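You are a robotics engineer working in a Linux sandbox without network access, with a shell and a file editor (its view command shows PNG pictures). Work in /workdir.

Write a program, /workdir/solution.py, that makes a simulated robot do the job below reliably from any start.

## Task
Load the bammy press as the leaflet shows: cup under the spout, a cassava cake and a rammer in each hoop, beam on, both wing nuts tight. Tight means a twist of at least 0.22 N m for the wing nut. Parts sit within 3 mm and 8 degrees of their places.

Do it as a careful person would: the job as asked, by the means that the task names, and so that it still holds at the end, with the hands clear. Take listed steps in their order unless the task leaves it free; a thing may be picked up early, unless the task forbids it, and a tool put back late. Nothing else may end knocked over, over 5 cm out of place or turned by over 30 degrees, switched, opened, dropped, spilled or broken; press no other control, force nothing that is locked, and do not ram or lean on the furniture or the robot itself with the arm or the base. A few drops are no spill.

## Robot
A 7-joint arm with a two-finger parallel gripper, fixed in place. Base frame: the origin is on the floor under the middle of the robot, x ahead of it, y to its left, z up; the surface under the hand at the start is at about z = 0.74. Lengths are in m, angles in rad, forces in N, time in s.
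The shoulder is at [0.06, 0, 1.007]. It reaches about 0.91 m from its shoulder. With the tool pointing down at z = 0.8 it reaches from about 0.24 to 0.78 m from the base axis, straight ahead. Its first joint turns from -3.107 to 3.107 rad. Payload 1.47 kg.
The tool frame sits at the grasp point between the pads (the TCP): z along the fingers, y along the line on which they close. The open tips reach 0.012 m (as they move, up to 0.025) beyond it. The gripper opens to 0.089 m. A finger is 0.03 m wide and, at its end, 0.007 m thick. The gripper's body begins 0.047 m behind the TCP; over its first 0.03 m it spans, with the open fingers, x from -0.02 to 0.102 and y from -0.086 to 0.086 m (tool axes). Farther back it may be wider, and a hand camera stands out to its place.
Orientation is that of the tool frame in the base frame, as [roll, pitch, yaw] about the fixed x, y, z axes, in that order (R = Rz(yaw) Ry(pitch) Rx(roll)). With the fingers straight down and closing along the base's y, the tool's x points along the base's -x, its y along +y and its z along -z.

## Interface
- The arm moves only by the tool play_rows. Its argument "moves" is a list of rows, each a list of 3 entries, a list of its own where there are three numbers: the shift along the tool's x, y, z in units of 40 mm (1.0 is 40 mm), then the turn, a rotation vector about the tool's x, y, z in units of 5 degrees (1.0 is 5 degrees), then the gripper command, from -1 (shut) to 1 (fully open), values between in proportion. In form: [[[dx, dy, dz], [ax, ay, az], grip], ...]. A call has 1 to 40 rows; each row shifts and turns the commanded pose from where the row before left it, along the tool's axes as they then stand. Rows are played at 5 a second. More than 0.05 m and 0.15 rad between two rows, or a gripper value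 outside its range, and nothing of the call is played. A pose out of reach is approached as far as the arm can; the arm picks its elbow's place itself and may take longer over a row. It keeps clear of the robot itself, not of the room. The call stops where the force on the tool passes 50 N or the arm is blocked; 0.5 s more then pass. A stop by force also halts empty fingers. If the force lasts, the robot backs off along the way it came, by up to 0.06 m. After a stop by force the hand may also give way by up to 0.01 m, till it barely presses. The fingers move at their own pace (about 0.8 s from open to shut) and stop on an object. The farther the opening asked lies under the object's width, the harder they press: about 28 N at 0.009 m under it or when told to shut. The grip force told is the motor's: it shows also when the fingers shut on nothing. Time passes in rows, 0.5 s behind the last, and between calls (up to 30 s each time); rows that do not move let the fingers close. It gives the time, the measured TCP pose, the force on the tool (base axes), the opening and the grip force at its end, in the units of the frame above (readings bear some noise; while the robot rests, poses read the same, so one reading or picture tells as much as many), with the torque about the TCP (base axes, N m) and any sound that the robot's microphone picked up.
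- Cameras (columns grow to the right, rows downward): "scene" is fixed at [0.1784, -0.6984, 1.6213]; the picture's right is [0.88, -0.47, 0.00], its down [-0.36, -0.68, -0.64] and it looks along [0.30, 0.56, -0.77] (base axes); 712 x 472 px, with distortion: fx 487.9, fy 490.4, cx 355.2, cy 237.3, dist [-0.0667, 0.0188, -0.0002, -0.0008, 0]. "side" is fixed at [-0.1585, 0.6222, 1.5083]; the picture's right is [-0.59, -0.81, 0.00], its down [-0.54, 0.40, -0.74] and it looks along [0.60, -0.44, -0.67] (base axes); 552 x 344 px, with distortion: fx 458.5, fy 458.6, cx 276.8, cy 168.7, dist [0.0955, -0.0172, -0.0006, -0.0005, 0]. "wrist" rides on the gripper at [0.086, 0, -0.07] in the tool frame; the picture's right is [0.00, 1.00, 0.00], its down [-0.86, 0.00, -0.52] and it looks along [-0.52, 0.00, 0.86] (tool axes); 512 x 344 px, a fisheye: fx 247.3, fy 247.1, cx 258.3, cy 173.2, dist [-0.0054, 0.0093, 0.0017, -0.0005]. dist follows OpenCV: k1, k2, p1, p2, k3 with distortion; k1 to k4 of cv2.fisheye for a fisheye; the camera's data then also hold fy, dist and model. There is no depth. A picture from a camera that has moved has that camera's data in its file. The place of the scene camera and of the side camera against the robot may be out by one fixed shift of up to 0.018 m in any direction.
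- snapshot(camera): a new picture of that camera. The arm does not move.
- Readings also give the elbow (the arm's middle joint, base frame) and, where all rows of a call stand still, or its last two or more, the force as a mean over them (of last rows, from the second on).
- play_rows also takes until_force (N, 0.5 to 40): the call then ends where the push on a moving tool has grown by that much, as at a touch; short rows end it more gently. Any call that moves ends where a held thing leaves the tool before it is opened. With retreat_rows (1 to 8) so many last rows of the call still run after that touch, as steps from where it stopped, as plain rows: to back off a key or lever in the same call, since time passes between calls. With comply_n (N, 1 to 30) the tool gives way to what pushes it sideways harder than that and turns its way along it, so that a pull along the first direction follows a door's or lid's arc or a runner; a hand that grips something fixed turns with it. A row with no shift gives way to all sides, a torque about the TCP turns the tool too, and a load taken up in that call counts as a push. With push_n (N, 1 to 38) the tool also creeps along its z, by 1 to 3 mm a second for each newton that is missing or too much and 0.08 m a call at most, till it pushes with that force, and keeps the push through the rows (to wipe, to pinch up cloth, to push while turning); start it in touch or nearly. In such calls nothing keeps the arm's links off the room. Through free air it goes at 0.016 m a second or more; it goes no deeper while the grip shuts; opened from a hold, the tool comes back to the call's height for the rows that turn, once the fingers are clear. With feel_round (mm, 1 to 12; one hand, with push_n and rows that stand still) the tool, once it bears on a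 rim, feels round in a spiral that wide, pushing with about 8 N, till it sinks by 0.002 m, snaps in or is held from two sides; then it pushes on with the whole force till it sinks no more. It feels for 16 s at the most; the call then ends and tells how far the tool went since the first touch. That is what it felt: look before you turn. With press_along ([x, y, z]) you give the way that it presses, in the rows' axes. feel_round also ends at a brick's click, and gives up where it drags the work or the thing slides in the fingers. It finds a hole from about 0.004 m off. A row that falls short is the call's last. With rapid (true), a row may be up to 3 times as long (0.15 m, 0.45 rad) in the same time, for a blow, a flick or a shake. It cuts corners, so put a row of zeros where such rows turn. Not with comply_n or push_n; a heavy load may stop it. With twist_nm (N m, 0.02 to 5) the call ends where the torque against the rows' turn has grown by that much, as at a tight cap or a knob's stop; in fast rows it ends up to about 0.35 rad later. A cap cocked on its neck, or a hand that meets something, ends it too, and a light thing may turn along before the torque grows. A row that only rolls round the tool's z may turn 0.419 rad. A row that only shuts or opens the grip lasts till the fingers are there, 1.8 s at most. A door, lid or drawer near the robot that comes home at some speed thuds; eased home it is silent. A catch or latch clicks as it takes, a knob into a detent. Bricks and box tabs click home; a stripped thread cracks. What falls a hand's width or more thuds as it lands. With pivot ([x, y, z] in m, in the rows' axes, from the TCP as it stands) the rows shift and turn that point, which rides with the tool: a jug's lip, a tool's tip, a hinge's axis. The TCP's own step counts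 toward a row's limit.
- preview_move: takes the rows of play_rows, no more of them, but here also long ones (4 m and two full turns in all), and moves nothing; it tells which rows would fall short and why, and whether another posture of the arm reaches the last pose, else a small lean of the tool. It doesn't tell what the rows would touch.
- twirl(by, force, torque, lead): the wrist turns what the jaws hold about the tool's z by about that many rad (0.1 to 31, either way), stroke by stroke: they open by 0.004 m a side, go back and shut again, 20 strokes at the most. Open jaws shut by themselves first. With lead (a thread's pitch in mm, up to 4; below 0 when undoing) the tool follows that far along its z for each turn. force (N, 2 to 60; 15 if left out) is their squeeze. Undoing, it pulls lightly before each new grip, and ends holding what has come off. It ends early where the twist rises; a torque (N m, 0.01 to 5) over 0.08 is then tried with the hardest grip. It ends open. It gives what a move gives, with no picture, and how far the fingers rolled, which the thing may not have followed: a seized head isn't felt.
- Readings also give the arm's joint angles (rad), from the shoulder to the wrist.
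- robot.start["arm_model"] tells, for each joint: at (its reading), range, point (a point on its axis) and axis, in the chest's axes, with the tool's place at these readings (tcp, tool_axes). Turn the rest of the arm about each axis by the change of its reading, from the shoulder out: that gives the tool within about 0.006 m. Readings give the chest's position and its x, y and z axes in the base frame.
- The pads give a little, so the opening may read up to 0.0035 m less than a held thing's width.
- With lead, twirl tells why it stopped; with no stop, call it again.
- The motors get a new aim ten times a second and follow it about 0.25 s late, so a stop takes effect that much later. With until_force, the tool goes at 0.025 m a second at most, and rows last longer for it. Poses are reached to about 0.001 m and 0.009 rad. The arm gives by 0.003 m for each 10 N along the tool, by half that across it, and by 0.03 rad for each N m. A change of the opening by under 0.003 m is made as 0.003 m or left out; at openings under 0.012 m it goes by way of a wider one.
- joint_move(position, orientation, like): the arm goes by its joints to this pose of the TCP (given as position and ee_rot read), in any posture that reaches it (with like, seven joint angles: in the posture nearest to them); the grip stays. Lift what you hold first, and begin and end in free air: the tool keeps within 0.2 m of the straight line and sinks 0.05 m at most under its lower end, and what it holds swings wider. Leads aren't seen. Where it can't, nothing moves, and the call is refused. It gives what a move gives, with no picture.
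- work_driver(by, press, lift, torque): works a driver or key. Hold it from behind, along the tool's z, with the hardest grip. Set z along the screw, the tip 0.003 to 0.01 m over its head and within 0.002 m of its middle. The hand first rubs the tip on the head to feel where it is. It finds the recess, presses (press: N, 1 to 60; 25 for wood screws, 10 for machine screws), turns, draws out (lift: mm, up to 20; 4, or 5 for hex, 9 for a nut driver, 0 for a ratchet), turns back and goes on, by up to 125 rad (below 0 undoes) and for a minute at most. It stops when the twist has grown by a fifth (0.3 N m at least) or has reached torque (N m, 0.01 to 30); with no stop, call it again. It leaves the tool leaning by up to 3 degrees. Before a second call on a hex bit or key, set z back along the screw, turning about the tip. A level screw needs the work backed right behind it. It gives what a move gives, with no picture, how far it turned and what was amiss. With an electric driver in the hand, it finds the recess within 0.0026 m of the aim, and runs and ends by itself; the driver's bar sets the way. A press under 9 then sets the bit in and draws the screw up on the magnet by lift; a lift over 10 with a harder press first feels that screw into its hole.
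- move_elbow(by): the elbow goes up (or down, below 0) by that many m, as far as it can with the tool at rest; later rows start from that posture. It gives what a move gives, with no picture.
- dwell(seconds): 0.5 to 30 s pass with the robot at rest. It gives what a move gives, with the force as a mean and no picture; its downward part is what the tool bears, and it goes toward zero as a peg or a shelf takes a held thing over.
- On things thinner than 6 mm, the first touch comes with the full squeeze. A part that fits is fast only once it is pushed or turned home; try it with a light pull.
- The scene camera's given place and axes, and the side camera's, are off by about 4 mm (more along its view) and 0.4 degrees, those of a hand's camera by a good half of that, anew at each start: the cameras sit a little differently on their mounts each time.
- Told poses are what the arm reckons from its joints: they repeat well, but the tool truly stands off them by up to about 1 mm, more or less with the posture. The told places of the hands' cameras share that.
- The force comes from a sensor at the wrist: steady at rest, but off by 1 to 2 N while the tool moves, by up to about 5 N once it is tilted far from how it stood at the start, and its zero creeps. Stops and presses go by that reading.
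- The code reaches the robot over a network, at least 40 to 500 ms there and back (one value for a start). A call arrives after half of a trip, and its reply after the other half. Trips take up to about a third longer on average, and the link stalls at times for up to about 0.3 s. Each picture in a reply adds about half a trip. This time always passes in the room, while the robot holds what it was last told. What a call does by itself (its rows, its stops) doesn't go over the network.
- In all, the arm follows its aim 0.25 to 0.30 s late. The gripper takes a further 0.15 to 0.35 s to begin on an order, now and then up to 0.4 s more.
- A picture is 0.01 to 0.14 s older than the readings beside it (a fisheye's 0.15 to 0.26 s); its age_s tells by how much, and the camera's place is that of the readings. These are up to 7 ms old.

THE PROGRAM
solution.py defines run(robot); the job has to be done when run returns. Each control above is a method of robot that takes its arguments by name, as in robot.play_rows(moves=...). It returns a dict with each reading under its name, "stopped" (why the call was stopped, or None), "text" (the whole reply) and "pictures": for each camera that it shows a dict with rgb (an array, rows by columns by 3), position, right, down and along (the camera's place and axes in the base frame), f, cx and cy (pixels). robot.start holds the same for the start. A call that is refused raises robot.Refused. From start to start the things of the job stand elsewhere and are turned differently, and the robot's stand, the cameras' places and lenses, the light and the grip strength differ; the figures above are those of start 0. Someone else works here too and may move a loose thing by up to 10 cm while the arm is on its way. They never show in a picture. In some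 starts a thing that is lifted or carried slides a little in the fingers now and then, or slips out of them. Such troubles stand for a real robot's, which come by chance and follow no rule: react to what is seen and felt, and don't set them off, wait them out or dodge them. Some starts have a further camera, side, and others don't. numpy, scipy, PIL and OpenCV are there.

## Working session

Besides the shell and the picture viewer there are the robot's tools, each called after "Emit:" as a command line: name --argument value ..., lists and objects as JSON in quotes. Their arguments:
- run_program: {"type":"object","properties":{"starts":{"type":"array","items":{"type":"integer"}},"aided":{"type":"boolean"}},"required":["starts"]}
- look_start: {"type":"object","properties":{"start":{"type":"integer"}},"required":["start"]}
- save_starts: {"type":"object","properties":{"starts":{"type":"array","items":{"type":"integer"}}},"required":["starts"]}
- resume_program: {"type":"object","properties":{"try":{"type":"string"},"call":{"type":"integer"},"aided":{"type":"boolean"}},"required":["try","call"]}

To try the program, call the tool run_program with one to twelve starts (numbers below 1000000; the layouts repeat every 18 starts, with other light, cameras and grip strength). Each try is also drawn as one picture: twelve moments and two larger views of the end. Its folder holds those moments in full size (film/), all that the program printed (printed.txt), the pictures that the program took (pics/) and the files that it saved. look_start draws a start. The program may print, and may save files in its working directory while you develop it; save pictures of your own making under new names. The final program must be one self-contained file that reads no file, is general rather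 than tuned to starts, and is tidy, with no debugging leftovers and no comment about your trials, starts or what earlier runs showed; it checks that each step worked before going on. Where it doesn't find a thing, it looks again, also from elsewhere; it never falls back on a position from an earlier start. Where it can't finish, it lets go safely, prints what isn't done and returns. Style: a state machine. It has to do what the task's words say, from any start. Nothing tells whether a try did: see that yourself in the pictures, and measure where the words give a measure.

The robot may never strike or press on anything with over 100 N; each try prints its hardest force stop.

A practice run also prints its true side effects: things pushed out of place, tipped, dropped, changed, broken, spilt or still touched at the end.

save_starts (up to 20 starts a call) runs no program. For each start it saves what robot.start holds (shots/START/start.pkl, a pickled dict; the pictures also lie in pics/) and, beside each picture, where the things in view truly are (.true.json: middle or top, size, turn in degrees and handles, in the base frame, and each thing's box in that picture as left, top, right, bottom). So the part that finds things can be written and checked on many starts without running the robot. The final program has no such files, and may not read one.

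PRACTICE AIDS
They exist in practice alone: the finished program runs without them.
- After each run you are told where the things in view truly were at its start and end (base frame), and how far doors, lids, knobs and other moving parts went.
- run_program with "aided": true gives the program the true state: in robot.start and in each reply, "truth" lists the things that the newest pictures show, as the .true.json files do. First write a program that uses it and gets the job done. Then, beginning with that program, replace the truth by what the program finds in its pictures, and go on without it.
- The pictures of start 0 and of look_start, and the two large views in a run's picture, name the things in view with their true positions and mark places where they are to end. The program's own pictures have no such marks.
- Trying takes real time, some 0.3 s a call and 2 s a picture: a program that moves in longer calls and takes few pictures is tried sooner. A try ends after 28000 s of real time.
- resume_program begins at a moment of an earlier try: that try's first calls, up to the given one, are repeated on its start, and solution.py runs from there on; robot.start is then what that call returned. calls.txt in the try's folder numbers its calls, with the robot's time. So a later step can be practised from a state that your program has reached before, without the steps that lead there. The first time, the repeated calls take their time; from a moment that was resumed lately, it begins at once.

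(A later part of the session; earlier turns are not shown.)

```bash
cd /workdir/dev; cat head.py geom.py shape.py models.py
```

```text
"""Loads the bammy press: cup, drain board, hoops, cakes, rammers, beam and both wing nuts."""
import math
from contextlib import suppress
from copy import copy
from dataclasses import dataclass
from enum import Enum, auto
from functools import cached_property, lru_cache
from itertools import islice

import cv2
import numpy as np
from scipy.spatial.transform import Rotation

UP = np.array([0.0, 0.0, 1.0])
CAMERA = np.array([[0.0, -0.85561, -0.51762, 0.086], [1, 0, 0, 0], [0, -0.51762, 0.85561, -0.07], [0, 0, 0, 1]])


def turn(vector):
    return Rotation.from_rotvec(vector).as_matrix()


def about_z(angle):
    return turn(UP * angle)


def frame(R=None, p=(0, 0, 0)):
    T = np.eye(4)
    if R is not None:
        T[:3, :3] = R
    T[:3, 3] = p
    return T


def inv(T):
    return frame(T[:3, :3].T, -T[:3, :3].T @ T[:3, 3])


def carry(T, points):
    return np.asarray(points) @ T[:3, :3].T + T[:3, 3]


def shifted(T, by):
    return frame(T[:3, :3], T[:3, 3] + by)


def heading(vector):
    return math.atan2(vector[1], vector[0])


def hand(side, lean=0.0):
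    """Tool axes with the camera on the heading `side`; lean > 0 swings the fingers to that side."""
    return about_z(side) @ turn([0, -lean, 0]) @ np.diag([1.0, -1.0, -1.0])


def looking(target, distance, side, lean=0.0):
    R = hand(side, lean)
    return frame(R, np.asarray(target) - R @ (CAMERA[:3, 2] * distance + CAMERA[:3, 3]))


class Arm:
    """Kinematics in the elbow-up posture (third joint at zero)."""

    def __init__(self, start):
        model = start["arm_model"]
        chest = np.array(start["chest position"], float)
        self.at = np.array(model["at"])
        self.low, self.high = np.array(model["range"]).T
        self.points = np.array(model["point"]) + chest
        self.axes = np.array(model["axis"])
        self.axes /= np.linalg.norm(self.axes, axis=1, keepdims=True)
        self.tcp = np.array(model["tcp"]) + chest
        self.tool = Rotation.from_matrix(np.array(model["tool_axes"]).T).as_matrix()
        self.shoulder = self.points[0]

    def forward(self, q):
        n = len(q)
        R, t = np.tile(np.eye(3), (n, 1, 1)), np.zeros((n, 3))
        points, axes = np.empty((n, 7, 3)), np.empty((n, 7, 3))
        for j in range(7):
            points[:, j], axes[:, j] = R @ self.points[j] + t, R @ self.axes[j]
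            R = R @ turn(np.outer(q[:, j] - self.at[j], self.axes[j]))
            t = points[:, j] - R @ self.points[j]
        T = np.tile(np.eye(4), (n, 1, 1))
        T[:, :3, :3], T[:, :3, 3] = R @ self.tool, R @ self.tcp + t
        return T, points, axes

    def solve(self, poses):
        """Joint angles for each pose, and whether it is reached with room to spare."""
        poses = np.asarray(poses).reshape(-1, 4, 4)
        wrist = poses[:, :3, 3] - 0.247 * poses[:, :3, 2] - self.shoulder
        q = np.tile([0.0, 0.3, 0.0, 1.6, 0.0, 1.2, 0.0], (len(poses), 1))
        q[:, 0] = np.arctan2(wrist[:, 1], wrist[:, 0])
        free = [0, 1, 3, 4, 5, 6]
        for i in range(40):
            T, points, axes = self.forward(q)
            spin = Rotation.from_matrix(poses[:, :3, :3] @ T[:, :3, :3].transpose(0, 2, 1))
            if i == 0:
                quat = spin.as_quat()
                q[:, 6] = 2 * np.arctan2((quat[:, :3] * axes[:, 6]).sum(1), quat[:, 3])
                continue
            error = np.hstack([poses[:, :3, 3] - T[:, :3, 3], 0.3 * spin.as_rotvec()])
            if np.abs(error).max() < 1e-5:
                break
            J = np.concatenate([np.cross(axes, T[:, None, :3, 3] - points), 0.3 * axes], 2)[:, free]
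            step = np.linalg.solve(J @ J.transpose(0, 2, 1) + 2e-4 * np.eye(6), J @ error[..., None])[..., 0]
            q[:, free] += step / np.maximum(1, np.abs(step).max(1, keepdims=True) / 0.4)
            q[:, :6] = np.clip(q[:, :6], self.low[:6], self.high[:6])
            q[:, 3] = np.maximum(q[:, 3], 0.42)
        q[:, 6] = (q[:, 6] + np.pi) % (2 * np.pi) - np.pi
        room = np.minimum(q - self.low, self.high - q).min(1)
        return q, (np.abs(error).max(1) < 4e-4) & (room > 0.08)


class Shape:
    """A rigid thing: convex solids, and the outlines that a camera may see of them."""

    def __init__(self, pitch=0.004):
        self.pitch = pitch
        self.solids = []
        self.points, self.tangents, self.radii = np.zeros((0, 3)), np.zeros((0, 3)), np.zeros(0)

    @cached_property
    def corners(self):
        return np.vstack([corners for _, _, corners in self.solids])

    @cached_property
    def bounds(self):
        return self.corners.min(0), self.corners.max(0)

    @cached_property
    def size(self):
        return np.linalg.norm(self.corners, axis=1).max()

    def _outline(self, points, tangents, radius):
        self.points = np.vstack([self.points, points])
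        self.tangents = np.vstack([self.tangents, tangents])
        self.radii = np.r_[self.radii, np.full(len(points), radius)]
        return self

    def line(self, a, b, radius=0.0, count=None):
        """An edge, or with a radius one flank of a rod."""
        a, b = np.array(a, float), np.array(b, float)
        length = np.linalg.norm(b - a)
        count = count or max(1, round(length / self.pitch))
        along = (np.arange(count) + 1.0)[:, None] / (count + 1)
        return self._outline(a + along * (b - a), np.tile((b - a) / length, (count, 1)), radius)

    def circle(self, x, y, z, radius, thick=0.0, count=None):
        """A round edge; `thick` > 0 is the outer flank of a ring of wire, < 0 the inner one."""
        count = count or max(12, round(2 * np.pi * radius / self.pitch))
        a = np.arange(count) * 2 * np.pi / count
        out = np.c_[np.cos(a), np.sin(a), 0 * a]
        return self._outline([x, y, z] + radius * out, np.cross(UP, out), thick)

    def prism(self, polygon, z0, z1, T=np.eye(4), edges=True):
        polygon = np.array(polygon, float)
        low, high = (carry(T, np.c_[polygon, np.full(len(polygon), z)]) for z in (z0, z1))
        normals = np.vstack([np.cross(np.roll(low, -1, 0) - low, T[:3, 2]), T[:3, 2], -T[:3, 2]])
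        normals /= np.linalg.norm(normals, axis=1, keepdims=True)
        corners = np.vstack([low, high])
        self.solids.append((normals, (normals @ corners.T).max(1), corners))
        for i in range(len(polygon) if edges else 0):
            self.line(low[i - 1], low[i]).line(high[i - 1], high[i]).line(low[i], high[i])
        return self

    def box(self, x0, x1, y0, y1, z0, z1, edges=True):
        (x0, x1), (y0, y1) = sorted((x0, x1)), sorted((y0, y1))
        return self.prism([(x0, y0), (x1, y0), (x1, y1), (x0, y1)], z0, z1, edges=edges)

    def drum(self, x, y, radius, z0, z1, rims=True, flanks=True):
        a = np.arange(16) * np.pi / 8
        self.prism(np.c_[x + radius * np.cos(a), y + radius * np.sin(a)], z0, z1, edges=False)
        if rims:
            self.circle(x, y, z0, radius).circle(x, y, z1, radius)
        if flanks:
            self.line((x, y, z0), (x, y, z1), radius).line((x, y, z0), (x, y, z1), -radius)
        return self

    def contour(self, eye):
        """The outline points as they lie for an eye at this place (in the shape's frame)."""
        sight = eye - self.points
        sight -= (sight * self.tangents).sum(1, keepdims=True) * self.tangents
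        distance = np.linalg.norm(sight, axis=1, keepdims=True) + 1e-9
        sight /= distance
        radius = self.radii[:, None]
        sine = np.minimum(np.abs(radius) / distance, 1)
        return self.points + radius * np.sqrt(1 - sine ** 2) * np.cross(self.tangents, sight) + np.abs(radius) * sine * sight

    def hides(self, eye, points, swell=-0.0003):
        """Which of the points have one of the solids between them and the eye."""
        hidden = np.zeros(len(points), bool)
        for normals, offsets, _ in self.solids:
            gap = offsets + swell - points @ normals.T
            rate = (eye - points) @ normals.T
            at = gap / np.where(np.abs(rate) < 1e-12, 1e-12, rate)
            enter = np.maximum(np.where(rate < 0, at, 0).max(1), 0)
            leave = np.minimum(np.where(rate >= 0, at, 1).min(1), 1)
            hidden |= enter < leave
        return hidden

    def distance(self, points):
        """About how far each point is from the solids (below zero inside)."""
        return np.min([(points @ normals.T - offsets).max(-1) for normals, offsets, _ in self.solids], 0)


def fingertip(width):
    """How far the fingertips stand beyond the TCP at this opening."""
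    return math.sqrt(0.055 ** 2 - (width / 2 - 0.009) ** 2) - 0.030


@lru_cache(maxsize=64)
def hand_shape(width):
    shape, tip, half = Shape(0.008), fingertip(width), width / 2
    across = frame(turn([0, np.pi / 2, 0]))
    for s in (-1, 1):
        shape.box(-0.015, 0.015, s * half, s * (half + 0.007), tip - 0.018, tip)
        shape.box(-0.015, 0.015, s * half, s * (half + 0.014), tip - 0.040, tip - 0.018)
        link = [(0.037, 0.002), (0.037, 0.018), (0.058, 0.047), (0.10, 0.05), (0.10, 0.002)]
        shape.prism([(back - tip, s * (half + out)) for back, out in link[::s]], -0.016, 0.016, across)
    shape.box(-0.021, 0.021, -0.056, 0.056, -0.077, -0.047).box(-0.04, 0.04, -0.056, 0.056, -0.13, -0.077)
    shape.box(0.03, 0.105, -0.018, 0.018, -0.125, -0.059).box(-0.062, -0.035, -0.022, 0.022, -0.155, -0.093)
    return shape.drum(0, 0, 0.046, -0.27, -0.13)


def press_shape():
    shape = Shape(0.012)
    shape.box(-0.1746, 0.1746, -0.0996, 0.0448, 0.001, 0.0113).box(-0.1496, 0.1496, -0.0296, 0.0296, 0.0113, 0.0571)
    for s in (-1, 1):
        shape.box(s * 0.1509, s * 0.1675, -0.0195, 0.0195, 0.0113, 0.1282)
        shape.drum(s * ROD_X, 0, 0.0039, 0.0571, ROD_TOP, rims=False).circle(s * ROD_X, 0, ROD_TOP, 0.0039)
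        shape.circle(s * 0.1634, -0.0882, 0.0123, 0.0042).circle(s * 0.1634, 0.0339, 0.0123, 0.0042)
    return shape.circle(0, RING_Y, 0.016, 0.0294, 0.002, 32).circle(0, RING_Y, 0.016, 0.0294, -0.002, 32)


def leaflet_shape():
    side = frame(np.array([[0.0, 0, 1], [1, 0, 0], [0, 1, 0]]))
    return Shape(0.015).prism([(0, 0), (0.19, 0), (0.125, 0.265)], -0.21, 0.21, side)


def board_shape():
    shape = Shape(0.008).box(-0.1448, 0.1448, -0.0289, 0.0289, 0.0004, 0.0139)
    for x in SEATS:
        shape.circle(x, 0, 0.019, 0.0285, count=24)
        for groove in (-0.009, 0, 0.009):
            for s in (-1, 1):
                shape.line((x - 0.02, groove + s * 0.001, 0.0143), (x + 0.02, groove + s * 0.001, 0.0143), count=2)
                shape.line((x + s * 0.02, groove - 0.0005, 0.0143), (x + s * 0.02, groove + 0.0005, 0.0143), count=2)
    for s in (-1, 1):
        shape.circle(s * ROD_X, 0, 0.0143, 0.0046, count=20).line((s * 0.011, -0.031, 0.012), (s * 0.011, -0.057, 0.012), count=7)
    shape.line((-0.011, -0.057, 0.009), (0.011, -0.057, 0.009), count=5)
    return shape.box(-0.0108, 0.0108, -0.057, -0.029, 0.005, 0.009, edges=False)


def beam_shape():
    shape = Shape(0.008).box(-0.1676, 0.1676, -0.0146, 0.0146, 0.0004, 0.0197)
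    return shape.circle(-ROD_X, 0, 0.0197, 0.0048, count=24).circle(ROD_X, 0, 0.0197, 0.0048, count=24)


def tube_shape(radius, bore, height):
    return Shape(0.003).drum(0, 0, radius, 0, height).circle(0, 0, height, bore)


def cake_shape():
    return Shape(0.003).drum(0, 0, 0.0204, 0.0026, 0.0175).drum(0, 0, 0.018, 0, 0.0202, flanks=False)


def rammer_shape():
    return Shape().drum(0, 0, 0.0204, 0.0004, 0.0096).drum(0, 0, 0.0118, 0.0096, 0.0345)


def nut_shape():
    shape = Shape(0.0025).drum(0, 0, 0.0093, 0, 0.012).circle(0, 0, 0, 0.0048).circle(0, 0, 0.012, 0.004)
    wing = np.array([(8, 2), (17, 6), (23, 15.2), (22, 22.2), (15, 22.6), (8, 12)]) / 1000
    for s in (-1, 1):
        shape.prism(wing, -0.0022, 0.0022, frame(np.array([[s, 0, 0], [0, 0, -s], [0, 1, 0]])))
    return shape


def lattice(xs, ys, zs):
    return np.stack(np.meshgrid(xs, ys, zs), -1).reshape(-1, 3).astype(float)


def around(radius, zs, count=6):
    return np.array([(radius * np.cos(a), radius * np.sin(a), z) for a in np.arange(count) * 2 * np.pi / count for z in zs])


@dataclass(frozen=True, eq=False)
class Kind:
    name: str
    shape: Shape
    tint: tuple         # log(R/G) and log(G/B) against the table, then their spreads
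    skin: np.ndarray    # points that show this tint
    height: float
    rests: tuple = (0,)  # tilts (degrees) at which it can lie still
    order: int = 0      # how often it repeats in a turn about its axis; 0 if it is round
    doubtful: float = 0.3  # a find that scores less is not believed
    most_lean: float = 20  # degrees that the hand may lean when it puts the thing in its place

    @property
    def long(self):
        return self.shape.size > 0.1


TABLE, WIDE = 0.74, 0.089
PITCH, FIRM_TWIST, MOST_TRIES = 0.00125, 0.36, 16
STRIDE = np.array([35, 35, 0, 25, 14, 18, 10])  # path samples for each radian of each joint
ROD_X, ROD_TOP, ROD_STEP, RING_Y, SEATS = 0.125, 0.159, 0.1335, -0.064, (0.0, -0.07, 0.07)
PLATE_TOP, BED_TOP, BOARD_TOP, POST_TOP = 0.012, 0.058, 0.072, 0.129
TEAK, PINE, CREAM = (0.41, 0.33, 0.09, 0.11), (0.175, 0.30, 0.06, 0.09), (0.045, 0.15, 0.05, 0.06)
BRASS, GLINT, STEEL = (0.2, 0.85, 0.13, 0.33), (0.0, 0.38, 0.09, 0.2), (0.0, -0.02, 0.12, 0.17)
PRESS = Kind("press", press_shape(), TEAK, lattice(np.linspace(-0.165, 0.165, 6), (-0.09, -0.03, 0.035), [0.011]), 0.16, order=1)
LEAFLET = Kind("leaflet", leaflet_shape(), (0.05, 0.1, 0.1, 0.12), lattice((-0.2, 0, 0.2), [0.003], [0.006]), 0.265, order=1)
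BOARD = Kind("drain board", board_shape(), PINE, lattice(np.linspace(-0.138, 0.138, 6), (-0.022, 0.022), [0.013]), 0.019, order=1)
BEAM = Kind("beam", beam_shape(), TEAK, lattice(np.linspace(-0.16, 0.16, 6), (-0.008, 0.008), [0.012]), 0.02, order=2)
CUP = Kind("cup", tube_shape(0.0255, 0.0226, 0.04), STEEL, around(0.022, [0.03]), 0.04, (0, 90, 180))
HOOP = Kind("hoop", tube_shape(0.0245, 0.0222, 0.0362), STEEL, around(0.0233, [0.036]), 0.036, (0, 90))
CAKE = Kind("cake", cake_shape(), CREAM, around(0.014, [0.012]), 0.02, (0, 90))
RAMMER = Kind("rammer", rammer_shape(), PINE, np.vstack([around(0.015, [0.006]), around(0.005, [0.028])]), 0.036, (0, 108, 180))
NUT = Kind("wing nut", nut_shape(), BRASS, np.vstack([lattice((-0.017, 0.017), [0], (0.012, 0.017)), lattice((-0.007, 0.007), [0], [0.006])]),
           0.023, (0, 90, 124, 180), 2, 0.16, 0)


@dataclass(eq=False)
class Thing:
    kind: Kind
    pose: np.ndarray
    score: float = 0.0  # how well edges and colour bear it out
    edges: float = 0.0  # the edges' part in that

    @property
    def middle(self):
        return carry(self.pose, UP * self.kind.height / 2)

    @property
    def tilt(self):
        return math.acos(np.clip(self.pose[2, 2], -1, 1))

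    @property
    def merit(self):
        """The score, with the benefit of the doubt for round things that stand upright."""
        return self.score * (1 if self.kind.order else 1 - self.tilt / 25)

    @property
    def bottom(self):
        return carry(self.pose, self.kind.shape.corners)[:, 2].min()

    def distance(self, points):
        return self.kind.shape.distance(carry(inv(self.pose), points))
```

```bash
cd /workdir/dev; cat plan.py rig.py
```

```text
@dataclass(frozen=True)
class Pinch:
    """A way to hold a thing, in its own frame."""
    point: tuple
    across: tuple
    width: float
    bite: float = 0.008  # how far the fingertips pass the point
    cost: float = 0.0
    slide: float = 0.0   # how far off the middle of the pads the point lies, towards their lower corner


@dataclass(eq=False)
class Grasp:
    tool: np.ndarray
    hold: np.ndarray    # the thing's pose in the tool's frame
    width: float
    opening: float
    style: tuple
    cost: float


def pinches(thing):
    kind, R = thing.kind, thing.pose[:3, :3]
    if kind.long:
        width, offsets = (0.058, (-0.035, -0.05, -0.075, -0.11)) if kind is BOARD else (0.03, (0.04, -0.035, 0, 0.075, -0.075, -0.11))
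        camera_on_x = -np.sign(R[2, 2])
        return [Pinch((s * x, 0, kind.height * 0.4), (0, s * camera_on_x, 0), width, 0.006, 1.5 * i)
                for i, x in enumerate(offsets) for s in (-1, 1)]
    if kind is NUT and thing.tilt < 0.5:
        return [Pinch((0, 0, 0.0165), (s, 0, 0), 0.046, 0.007) for s in (-1, 1)]
    width = {CUP: 0.0505, HOOP: 0.049, CAKE: 0.041, RAMMER: 0.041, NUT: 0.046}[kind]
    if abs(R[2, 2]) < 0.7:
        lengthwise, crosswise = about_z(heading(R[:, 2])).T[:2] @ R
        along = {CAKE: 0.014, RAMMER: 0.015, NUT: 0.0165}.get(kind, kind.height / 2)
        ways = [Pinch((0, 0, along), s * crosswise, width, 0.004 if kind is NUT else 0.008) for s in (-1, 1)]
        if kind is NUT:
            ways += [Pinch((0, 0, 0.0113), s * lengthwise, 0.026, cost=4) for s in (-1, 1)]
            ways += [Pinch(w.point, w.across, w.width, 0.005, w.cost + 2, 0.01) for w in ways]
        return ways
    if kind is NUT:
        return [Pinch((0, 0, 0.0165), (s, 0, 0), width) for s in (-1, 1)]
    height, bite = {CUP: (0.028, 0.01), HOOP: (0.026, 0.01), CAKE: (0.0145, 0.0045), RAMMER: (0.027, 0.008)}[kind]
    if R[2, 2] < 0:
        height = 0.005 if kind is RAMMER else kind.height - height
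    elif kind is RAMMER:
        width = 0.024
    return [Pinch((0, 0, height), (np.cos(a), np.sin(a), 0), width, bite) for a in np.arange(24) * np.pi / 12]


def blend(a, b, share):
    spin = Rotation.from_matrix(b[:3, :3] @ a[:3, :3].T).as_rotvec()
    return frame(turn(spin * share) @ a[:3, :3], a[:3, 3] + share * (b[:3, 3] - a[:3, 3]))


def apart(a, b):
    """The distance and the angle between two poses."""
    return np.linalg.norm(a[:3, 3] - b[:3, 3]), Rotation.from_matrix(a[:3, :3] @ b[:3, :3].T).magnitude()


class Planner:
    """Chooses viewpoints, grasps and paths that the arm reaches without touching anything."""

    HOVER = 0.045

    def __init__(self, arm, world):
        self.arm, self.world = arm, world

    def outward(self, point):
        return heading(point - self.arm.shoulder)

    def room(self, tool, q, width, but=None, enough=0.03):
        """How far hand and forearm stay from everything but the table."""
        things = self.world.others(but)
        joints = self.arm.forward(q[None])[1][0]
        forearm = np.vstack([np.linspace(joints[3], joints[4], 6), joints[6]])
        enough = min([enough] + [t.distance(forearm).min() - 0.055 for t in things if t.kind.long])
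        return self.world.clearance(hand_shape(round(width, 3)), tool, things, enough)

    def over_table(self, tool, width):
        return self.world.above_table(hand_shape(round(width, 3)), tool)

    def reach(self, tools, rises):
        """Joint angles at each tool pose and each rise above it, and whether all are reached."""
        q, ok = self.arm.solve([shifted(T, UP * rise) for T in tools for rise in rises])
        q, ok = q.reshape(len(tools), len(rises), 7), ok.reshape(len(tools), len(rises)).all(1)
        return q, ok & (np.ptp(q[..., 6], axis=1) < 1)

    def viewpoint(self, target, distance, side=None, lean=0.54, slack=(0, 0.5, -0.5, 1, -1, 1.6, -1.6)):
        """A tool pose from which the camera looks at the target, as near to the wish as can be."""
        side = self.outward(target) if side is None else side
        wishes = [(abs(s) + 3 * abs(l) + 10 * d, looking(target, distance + d, side + s, lean + l))
                  for s in slack for l in (0, 0.2, -0.2, 0.4, -0.4, 0.6) for d in (0, 0.05, 0.1)]
        tools = [T for _, T in sorted(wishes, key=lambda w: w[0])]
        q, ok = self.arm.solve(tools)
        for i in np.flatnonzero(ok & (q[:, 3] < 2.82)):
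            if min(self.room(tools[i], q[i], WIDE), self.over_table(tools[i], WIDE)) > 0.025:
                return tools[i]
        return None

    def grasps(self, thing):
        """All ways to take the thing where it lies, the best first."""
        ways = []
        for n, pinch in enumerate(pinches(thing)):
            point, y = carry(thing.pose, pinch.point), thing.pose[:3, :3] @ pinch.across
            down = thing.pose[:3, 2] * -np.sign(thing.pose[2, 2]) if abs(thing.pose[2, 2]) > 0.9 else y * y[2] - UP
            down /= np.linalg.norm(down)
            for lean in (0, -10, 10, -20, 20, -28, 30, 40, 50, 58):
                R = np.c_[np.cross(y, down), y, down] @ turn([0, np.radians(lean), 0])
                tool = frame(R, point + R @ [pinch.slide * np.sign(R[2, 0]), 0, pinch.bite - fingertip(pinch.width)])
                pads = carry(tool, lattice((-0.015, 0.015), (-pinch.width / 2 - 0.01, pinch.width / 2 + 0.01), [fingertip(pinch.width)]))
                floor = self.world.table
                if thing.kind is RAMMER and thing.tilt < 0.5:
                    floor = thing.pose[2, 3] + 0.011
                elif thing.bottom > floor + 0.007:
                    floor = thing.bottom
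                tool = shifted(tool, UP * max(0.0, floor + 0.0015 - pads[:, 2].min()))
                bite = fingertip(pinch.width) - carry(inv(tool), point)[2]
                if bite > (0.001 if pinch.slide else 0.0025 if thing.kind.order else -0.002):
                    style = (lean, n if thing.kind.order or thing.tilt > 0.7 else 0)
                    ways.append(Grasp(tool, inv(tool) @ thing.pose, pinch.width, 0, style, pinch.cost + abs(lean) / 12))
        q, ok = self.reach([g.tool for g in ways], (0, self.HOVER))
        good = []
        for i in np.flatnonzero(ok):
            grasp = ways[i]
            for margin, cost in ((0.007, 0), (0.003, 1.5)):
                grasp.opening = grasp.width + 2 * margin
                if self.over_table(grasp.tool, grasp.opening) < 0.0005:
                    continue
                room = min(self.room(shifted(grasp.tool, UP * rise), q[i, 0], grasp.opening, thing, 0.012) for rise in (0, 0.022, self.HOVER))
                if room > 0.0012:
                    grasp.cost += cost + 300 * (0.012 - room) + 0.25 * abs(q[i, 0, 6]) + 2 * max(0, 0.75 - q[i, :, 3].min())
                    good.append(grasp)
                    break
        return sorted(good, key=lambda g: g.cost)

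    def delivery(self, slot, goal, hold, width, but=None):
        """The cheapest (cost, pose of the thing) in which this hold brings it into the slot, or None."""
        count = 24 if slot.kind.order == 0 or slot.kind is NUT else slot.kind.order
        poses = [goal @ frame(about_z(2 * np.pi * i / count)) for i in range(count)]
        tools = [pose @ inv(hold) for pose in poses]
        rises = np.linspace(max(slot.bottom, 0), slot.entry + 0.012, 5 if slot.kind.long else 3)
        q, ok = self.reach(tools, rises)
        options = []
        for i in np.flatnonzero(ok):
            room = min(self.room(shifted(tools[i], UP * rise), q[i, k], width + 0.008 * (k == 0), but, 0.012) for k, rise in enumerate(rises))
            if room > 0.0006:
                wrist = abs(q[i, 0, 6] + 2.3) if slot.kind is NUT else 0.25 * abs(q[i, 0, 6])
                options.append((150 * (0.012 - room) + wrist, poses[i]))
        return min(options, key=lambda o: o[0], default=None)

    def direct(self, thing, grasps, slot, goal):
        """The best grasp that takes the thing straight to its slot, or None."""
        best, least, tried = None, np.inf, set()
        for grasp in grasps if thing.tilt < 0.5 else ():
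            if grasp.style not in tried and grasp.cost < least and abs(grasp.style[0]) <= slot.kind.most_lean:
                tried.add(grasp.style)
                option = self.delivery(slot, goal, grasp.hold, grasp.width, thing)
                if option and grasp.cost + option[0] < least:
                    best, least = grasp, grasp.cost + option[0]
        return best

    def outcomes(self, kind, hold):
        """(cost, lean) for each lean of the hand at which a thing held so could be set down."""
        found = []
        for lean in np.radians((0, -10, 10, -20, 20, -28, 30, 40, 50, 58)):
            R = hand(0, lean) @ hold[:3, :3]
            tilt = math.degrees(math.acos(np.clip(R[2, 2], -1, 1)))
            rest = min(kind.rests, key=lambda t: abs(t - tilt))
            off = abs(rest - tilt) + (math.degrees(max(0.0, abs(R[2, 0]) - 0.32)) if kind.order and rest else 0)
            if off < (33 if rest == 0 and not kind.long else 14):
                found.append((rest / 6 + (off / 14) ** 2 + abs(lean), lean))
        return sorted(found)

    def bare_spots(self, thing, near):
        """Free places on the table within easy reach, the handiest first."""
        world, size = self.world, thing.kind.shape.size
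        spots = world.map.grid[::6, ::6][(world.map.firm & (world.map.off_mat > size + 0.025))[::6, ::6]]
        spots[:, 2] = world.table
        radius = np.linalg.norm((spots - self.arm.shoulder)[:, :2], axis=1)
        room = np.min([t.distance(spots + UP * 0.005) for t in world.others(thing)], 0)
        cost = np.linalg.norm(spots - near, axis=1) + 2 * np.abs(radius - 0.56) + 3 * np.maximum(0, 0.11 - room)
        keep = (radius > 0.35) & (radius < 0.66) & (room > 0.055)
        return spots[keep][np.argsort(cost[keep])]

    def places_to_set_down(self, thing, hold, width, lean):
        """Tool poses with this lean that stand the held thing on a free place, the handiest first."""
        tools, shape = [], thing.kind.shape
        for spot in self.bare_spots(thing, thing.middle)[:40]:
            for aside in (0, 0.8, -0.8, 1.6, -1.6):
                R = hand(self.outward(spot) + aside, lean)
                tool = resting(thing.kind, R @ hold[:3, :3], spot) @ inv(hold)
                axis = R @ hold[:3, 2]
                if axis[2] > 0.8 or math.cos(heading(axis) - self.outward(spot)) > -0.4:
                    tools.append(shifted(tool, UP * max(0.0, 0.001 - self.over_table(tool, width))))
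        q, ok = self.reach(tools, (0, self.HOVER)) if tools else (None, [])
        for i in np.flatnonzero(ok):
            if (self.world.above_table(shape, tools[i] @ hold) < 0.009 and self.room(tools[i], q[i, 0], width + 0.016, thing) > 0.015
                    and self.world.clearance(shape, tools[i] @ hold, self.world.others(thing)) > 0.025):
                yield tools[i]

    def landed(self, kind, pose):
        """The thing as it comes to rest when it is let go of just above the table."""
        return Thing(kind, resting(kind, at_rest(kind, pose[:3, :3])[0], [*Thing(kind, pose).middle[:2], self.world.table]))

    def rightable(self, thing):
        """Whether the thing stands upright, or one more grasp would bring it nearer to that."""
        now = math.degrees(thing.tilt) / 6
        return now < 1 or any(cost < now - 2 for grasp in self.grasps(thing) for cost, _ in self.outcomes(thing.kind, grasp.hold))

    def set_down(self, thing, hold, width):
        """The tool pose that stands the held thing on a free place, as upright as the hand can; or None."""
        for _, lean in self.outcomes(thing.kind, hold):
            tools = list(islice(self.places_to_set_down(thing, hold, width, lean), 20))
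            if tools:
                return next((tool for tool in tools if self.rightable(self.landed(thing.kind, tool @ hold))), tools[0])
        return None

    def staging(self, thing, grasps):
        """The best grasp to set the thing down nearer by or more upright, or None."""
        options = [(grasp.cost / 2 + cost, i, lean) for i, grasp in enumerate(grasps) for cost, lean in self.outcomes(thing.kind, grasp.hold)]
        for _, i, lean in sorted(options)[:30]:
            if next(self.places_to_set_down(thing, grasps[i].hold, grasps[i].width, lean), None) is not None:
                return grasps[i]
        return None

    def dragging(self, thing):
        """A tool pose with shut fingers on top of the thing, and a way to draw it that gains room; or None."""
        world, shape = self.world, thing.kind.shape
        ways = [about_z(a)[:, 0] * 0.035 for a in np.arange(16) * np.pi / 8]
        way = max(ways, key=lambda w: sum(world.clearance(shape, shifted(thing.pose, w * s), world.others(thing)) for s in (0.2, 0.5, 1)))
        top = np.array([*thing.middle[:2], carry(thing.pose, shape.corners)[:, 2].max()])
        turns = [hand(self.outward(top) + aside, lean) for lean in (0, 0.3, -0.3, 0.6) for aside in (0, 0.8, -0.8, 1.6, -1.6, 2.4, -2.4)]
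        tools = [frame(R, top - R @ [0.015 * -np.sign(round(R[2, 0], 3)), 0, fingertip(0.0)]) for R in turns]
        q, ok = self.reach(tools + [shifted(tool, way) for tool in tools], (0, 0.03))
        for i in np.flatnonzero(ok.reshape(2, -1).all(0)):
            if all(self.room(shifted(tools[i], by), q[i, 0], 0.0, thing) > 0.003 for by in (0 * way, way, UP * 0.02)):
                return tools[i], way
        return None

    def raised(self, tool, height):
        """The pose lifted to this height, drawn in towards the robot if need be; unchanged if that is out of reach."""
        inward = -about_z(self.outward(tool[:3, 3]))[:, 0]
        tools = [shifted(tool, UP * max(0.0, height - tool[2, 3]) + inward * d) for d in np.arange(8) * 0.02]
        ok = self.arm.solve(tools)[1]
        return tools[ok.argmax()] if ok.any() else tool

    def path(self, start, wrist, end, width, load=None):
        """Tool poses up, across and down again, no higher than is needed to pass everything. `load` is (shape, hold)."""
        def room(tool, q):
            least = min(self.room(tool, q, width), self.over_table(tool, width))
            if load:
                pose = tool @ load[1]
                least = min(least, self.world.above_table(load[0], pose), self.world.clearance(load[0], pose, self.world.others(), 0.03))
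            return least

        def straight(a, b):
            tools = [blend(a, b, share) for share in np.linspace(0, 1, 2 + int(apart(a, b)[0] / 0.02))]
            return tools, self.arm.solve(tools)[0]

        ends, best = [room(T, q) - 0.002 for T, q in zip((start, end), self.arm.solve([start, end])[0])], None
        for height in self.world.table + np.array([0, 0.11, 0.16, 0.21, 0.26, 0.32, 0.38]):
            up, down = straight(start, self.raised(start, height)), straight(self.raised(end, height), end)
            a, b = up[1][-1].copy(), down[1][0]
            a[6] += 2 * np.pi * np.round((wrist - a[6]) / (2 * np.pi))
            qs = np.linspace(a, b, 3 + int(np.abs(b - a) @ STRIDE))[1:-1]
            across = list(self.arm.forward(qs)[0])
            needs = [min(e + 0.3 * apart(tool, T)[0] for e, T in zip(ends, (start, end))) for tool in across]
            needs = np.minimum(needs + [ends[0]] * len(up[0]) + [ends[1]] * len(down[0]), 0.02)
            lack = 0.0
            for tool, q, need in zip(across + up[0] + down[0], [*qs, *up[1], *down[1]], needs):
                lack = max(lack, (need - room(tool, q)) / max(0.002, 0.7 * need))
                if best and lack >= best[0]:
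                    break
            if best is None or lack < best[0]:
                best = lack, up[0][1:] + across + down[0]
            if lack == 0:
                break
        if best[0] >= 1:
            return None
        return self.dipped([start] + best[1], load, room)[1:] if load else best[1]

    def dipped(self, tools, load, room):
        """The same way, but low over open table: what falls from there does not go far."""
        heights = np.array([tool[2, 3] for tool in tools])
        lowest = heights.copy()
        for i, tool in enumerate(tools[1:-1], 1):
            depth = self.world.above_table(load[0], tool @ load[1]) - 0.06
            below = [shifted(tool, -UP * d) for d in np.linspace(0, depth, 2 + int(depth / 0.025))[1:]] if depth > 0 else []
            for lower, q, reached in zip(below, *self.arm.solve(below)) if below else ():
                if not reached or room(lower, q) < 0.029:
                    break
                lowest[i] = lower[2, 3]
        run = np.cumsum([0] + [np.linalg.norm((a - b)[:2, 3]) + 0.03 * apart(a, b)[1] for a, b in zip(tools, tools[1:])])
        profile = np.minimum(heights, (lowest - 1.5 * np.abs(run[:, None] - run)).max(1))
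        return [shifted(tool, UP * dip) for tool, dip in zip(tools, profile - heights)]


class Setback(Exception):
    """A step did not work; the state machine sorts things out and tries again."""


class Rig:
    """The robot, in the frame of its wrist camera's pictures."""

    def __init__(self, robot):
        self.robot, self.reading = robot, robot.start
        self.arm, self.camera = Arm(robot.start), Camera()
        self.offsets = [np.zeros(3)]
        self.aim, self.opening = self.pose, WIDE

    @property
    def offset(self):
        return np.median(self.offsets[-15:], 0)

    @property
    def pose(self):
        return frame(Rotation.from_euler("xyz", self.reading["ee_rot"]).as_matrix(), self.reading["position"] + self.offset)

    @property
    def width(self):
        return self.reading["width"]

    @property
    def wrist(self):
        return self.reading["joint angles"][6]

    @property
    def grip(self):
        return float(np.clip(2 * self.opening / WIDE - 1, -1, 1))

    def wait(self):
        self.reading = self.robot.dwell(seconds=0.5)
        return self.reading

    def wait_for_jaws(self):
        """On something soft the jaws may go on correcting their opening for some seconds."""
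        widths = [self.width]
        while len(widths) < 3 or np.ptp(widths[-3:]) > 0.0005 and len(widths) < 12:
            widths.append(self.wait()["width"])
        self.jaws(self.opening)

    def look(self):
        self.wait()
        view = View(self.robot.snapshot(camera="wrist")["pictures"]["wrist"], self.width, self.camera)
        self.offsets.append(view.tool[:3, 3] - self.reading["position"])
        return view

    def swing(self, tool):
        """Go by the joints, into the posture that the planner reckons with."""
        angles = Rotation.from_matrix(tool[:3, :3]).as_euler("xyz")
        self.reading = self.robot.joint_move(position=(tool[:3, 3] - self.offset).tolist(), orientation=angles.tolist(),
                                             like=self.arm.solve(tool)[0][0].tolist())
        self.aim = tool if self.reading["stopped"] is None else self.pose

    def play(self, poses, **guards):
        """One row for each pose. Tells whether a guard ended the move early."""
        for first in range(0, len(poses), 40):
            rows = []
            for pose in poses[first:first + 40]:
                step = inv(self.aim) @ pose
                rows.append([(step[:3, 3] / 0.04).tolist(), (Rotation.from_matrix(step[:3, :3]).as_rotvec(degrees=True) / 5).tolist(), self.grip])
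                self.aim = pose
            self.reading = self.robot.play_rows(moves=rows, **guards)
            why = self.reading["stopped"]
            if why:
                self.aim = self.pose
                if "asked" in why:
                    return True
                raise Setback(why)
        return False

    def follow(self, poses, pace):
        """Along the poses, gathering speed and easing off; `pace` is the longest row in metres."""
        poses = [self.aim, *poses]
        marks = np.cumsum([0] + [max(d, a / 3) + 1e-9 for d, a in map(apart, poses, poses[1:])])
        rows, done = [], 0.0
        while done < marks[-1]:
            done = min(marks[-1], done + min(pace, 0.008 + 0.7 * done, 0.006 + 0.4 * (marks[-1] - done)))
            i = min(np.searchsorted(marks, done), len(marks) - 1)
            rows.append(blend(poses[i - 1], poses[i], (done - marks[i - 1]) / (marks[i] - marks[i - 1])))
        self.play(rows)
        distance, angle = apart(self.pose, self.aim)
        self.aim = blend(self.aim, self.pose, 0.3 if distance < 0.002 and angle < 0.02 else 1.0)

    def creep(self, tool, step, **guards):
        distance, angle = apart(self.aim, tool)
        count = max(1, math.ceil(max(distance / step, angle / 0.14)))
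        return self.play([blend(self.aim, tool, (i + 1) / count) for i in range(count)], **guards)

    def roll(self, angle, step, **guards):
        count = max(1, math.ceil(abs(angle) / step))
        return self.play([self.aim @ frame(about_z(angle * (i + 1) / count)) for i in range(count)], **guards)

    def jaws(self, opening):
        self.opening = opening
        for _ in range(2):
            self.reading = self.robot.play_rows(moves=[[[0, 0, 0], [0, 0, 0], self.grip]])
            if self.reading["stopped"] is None:
                break
            self.aim = self.pose
```

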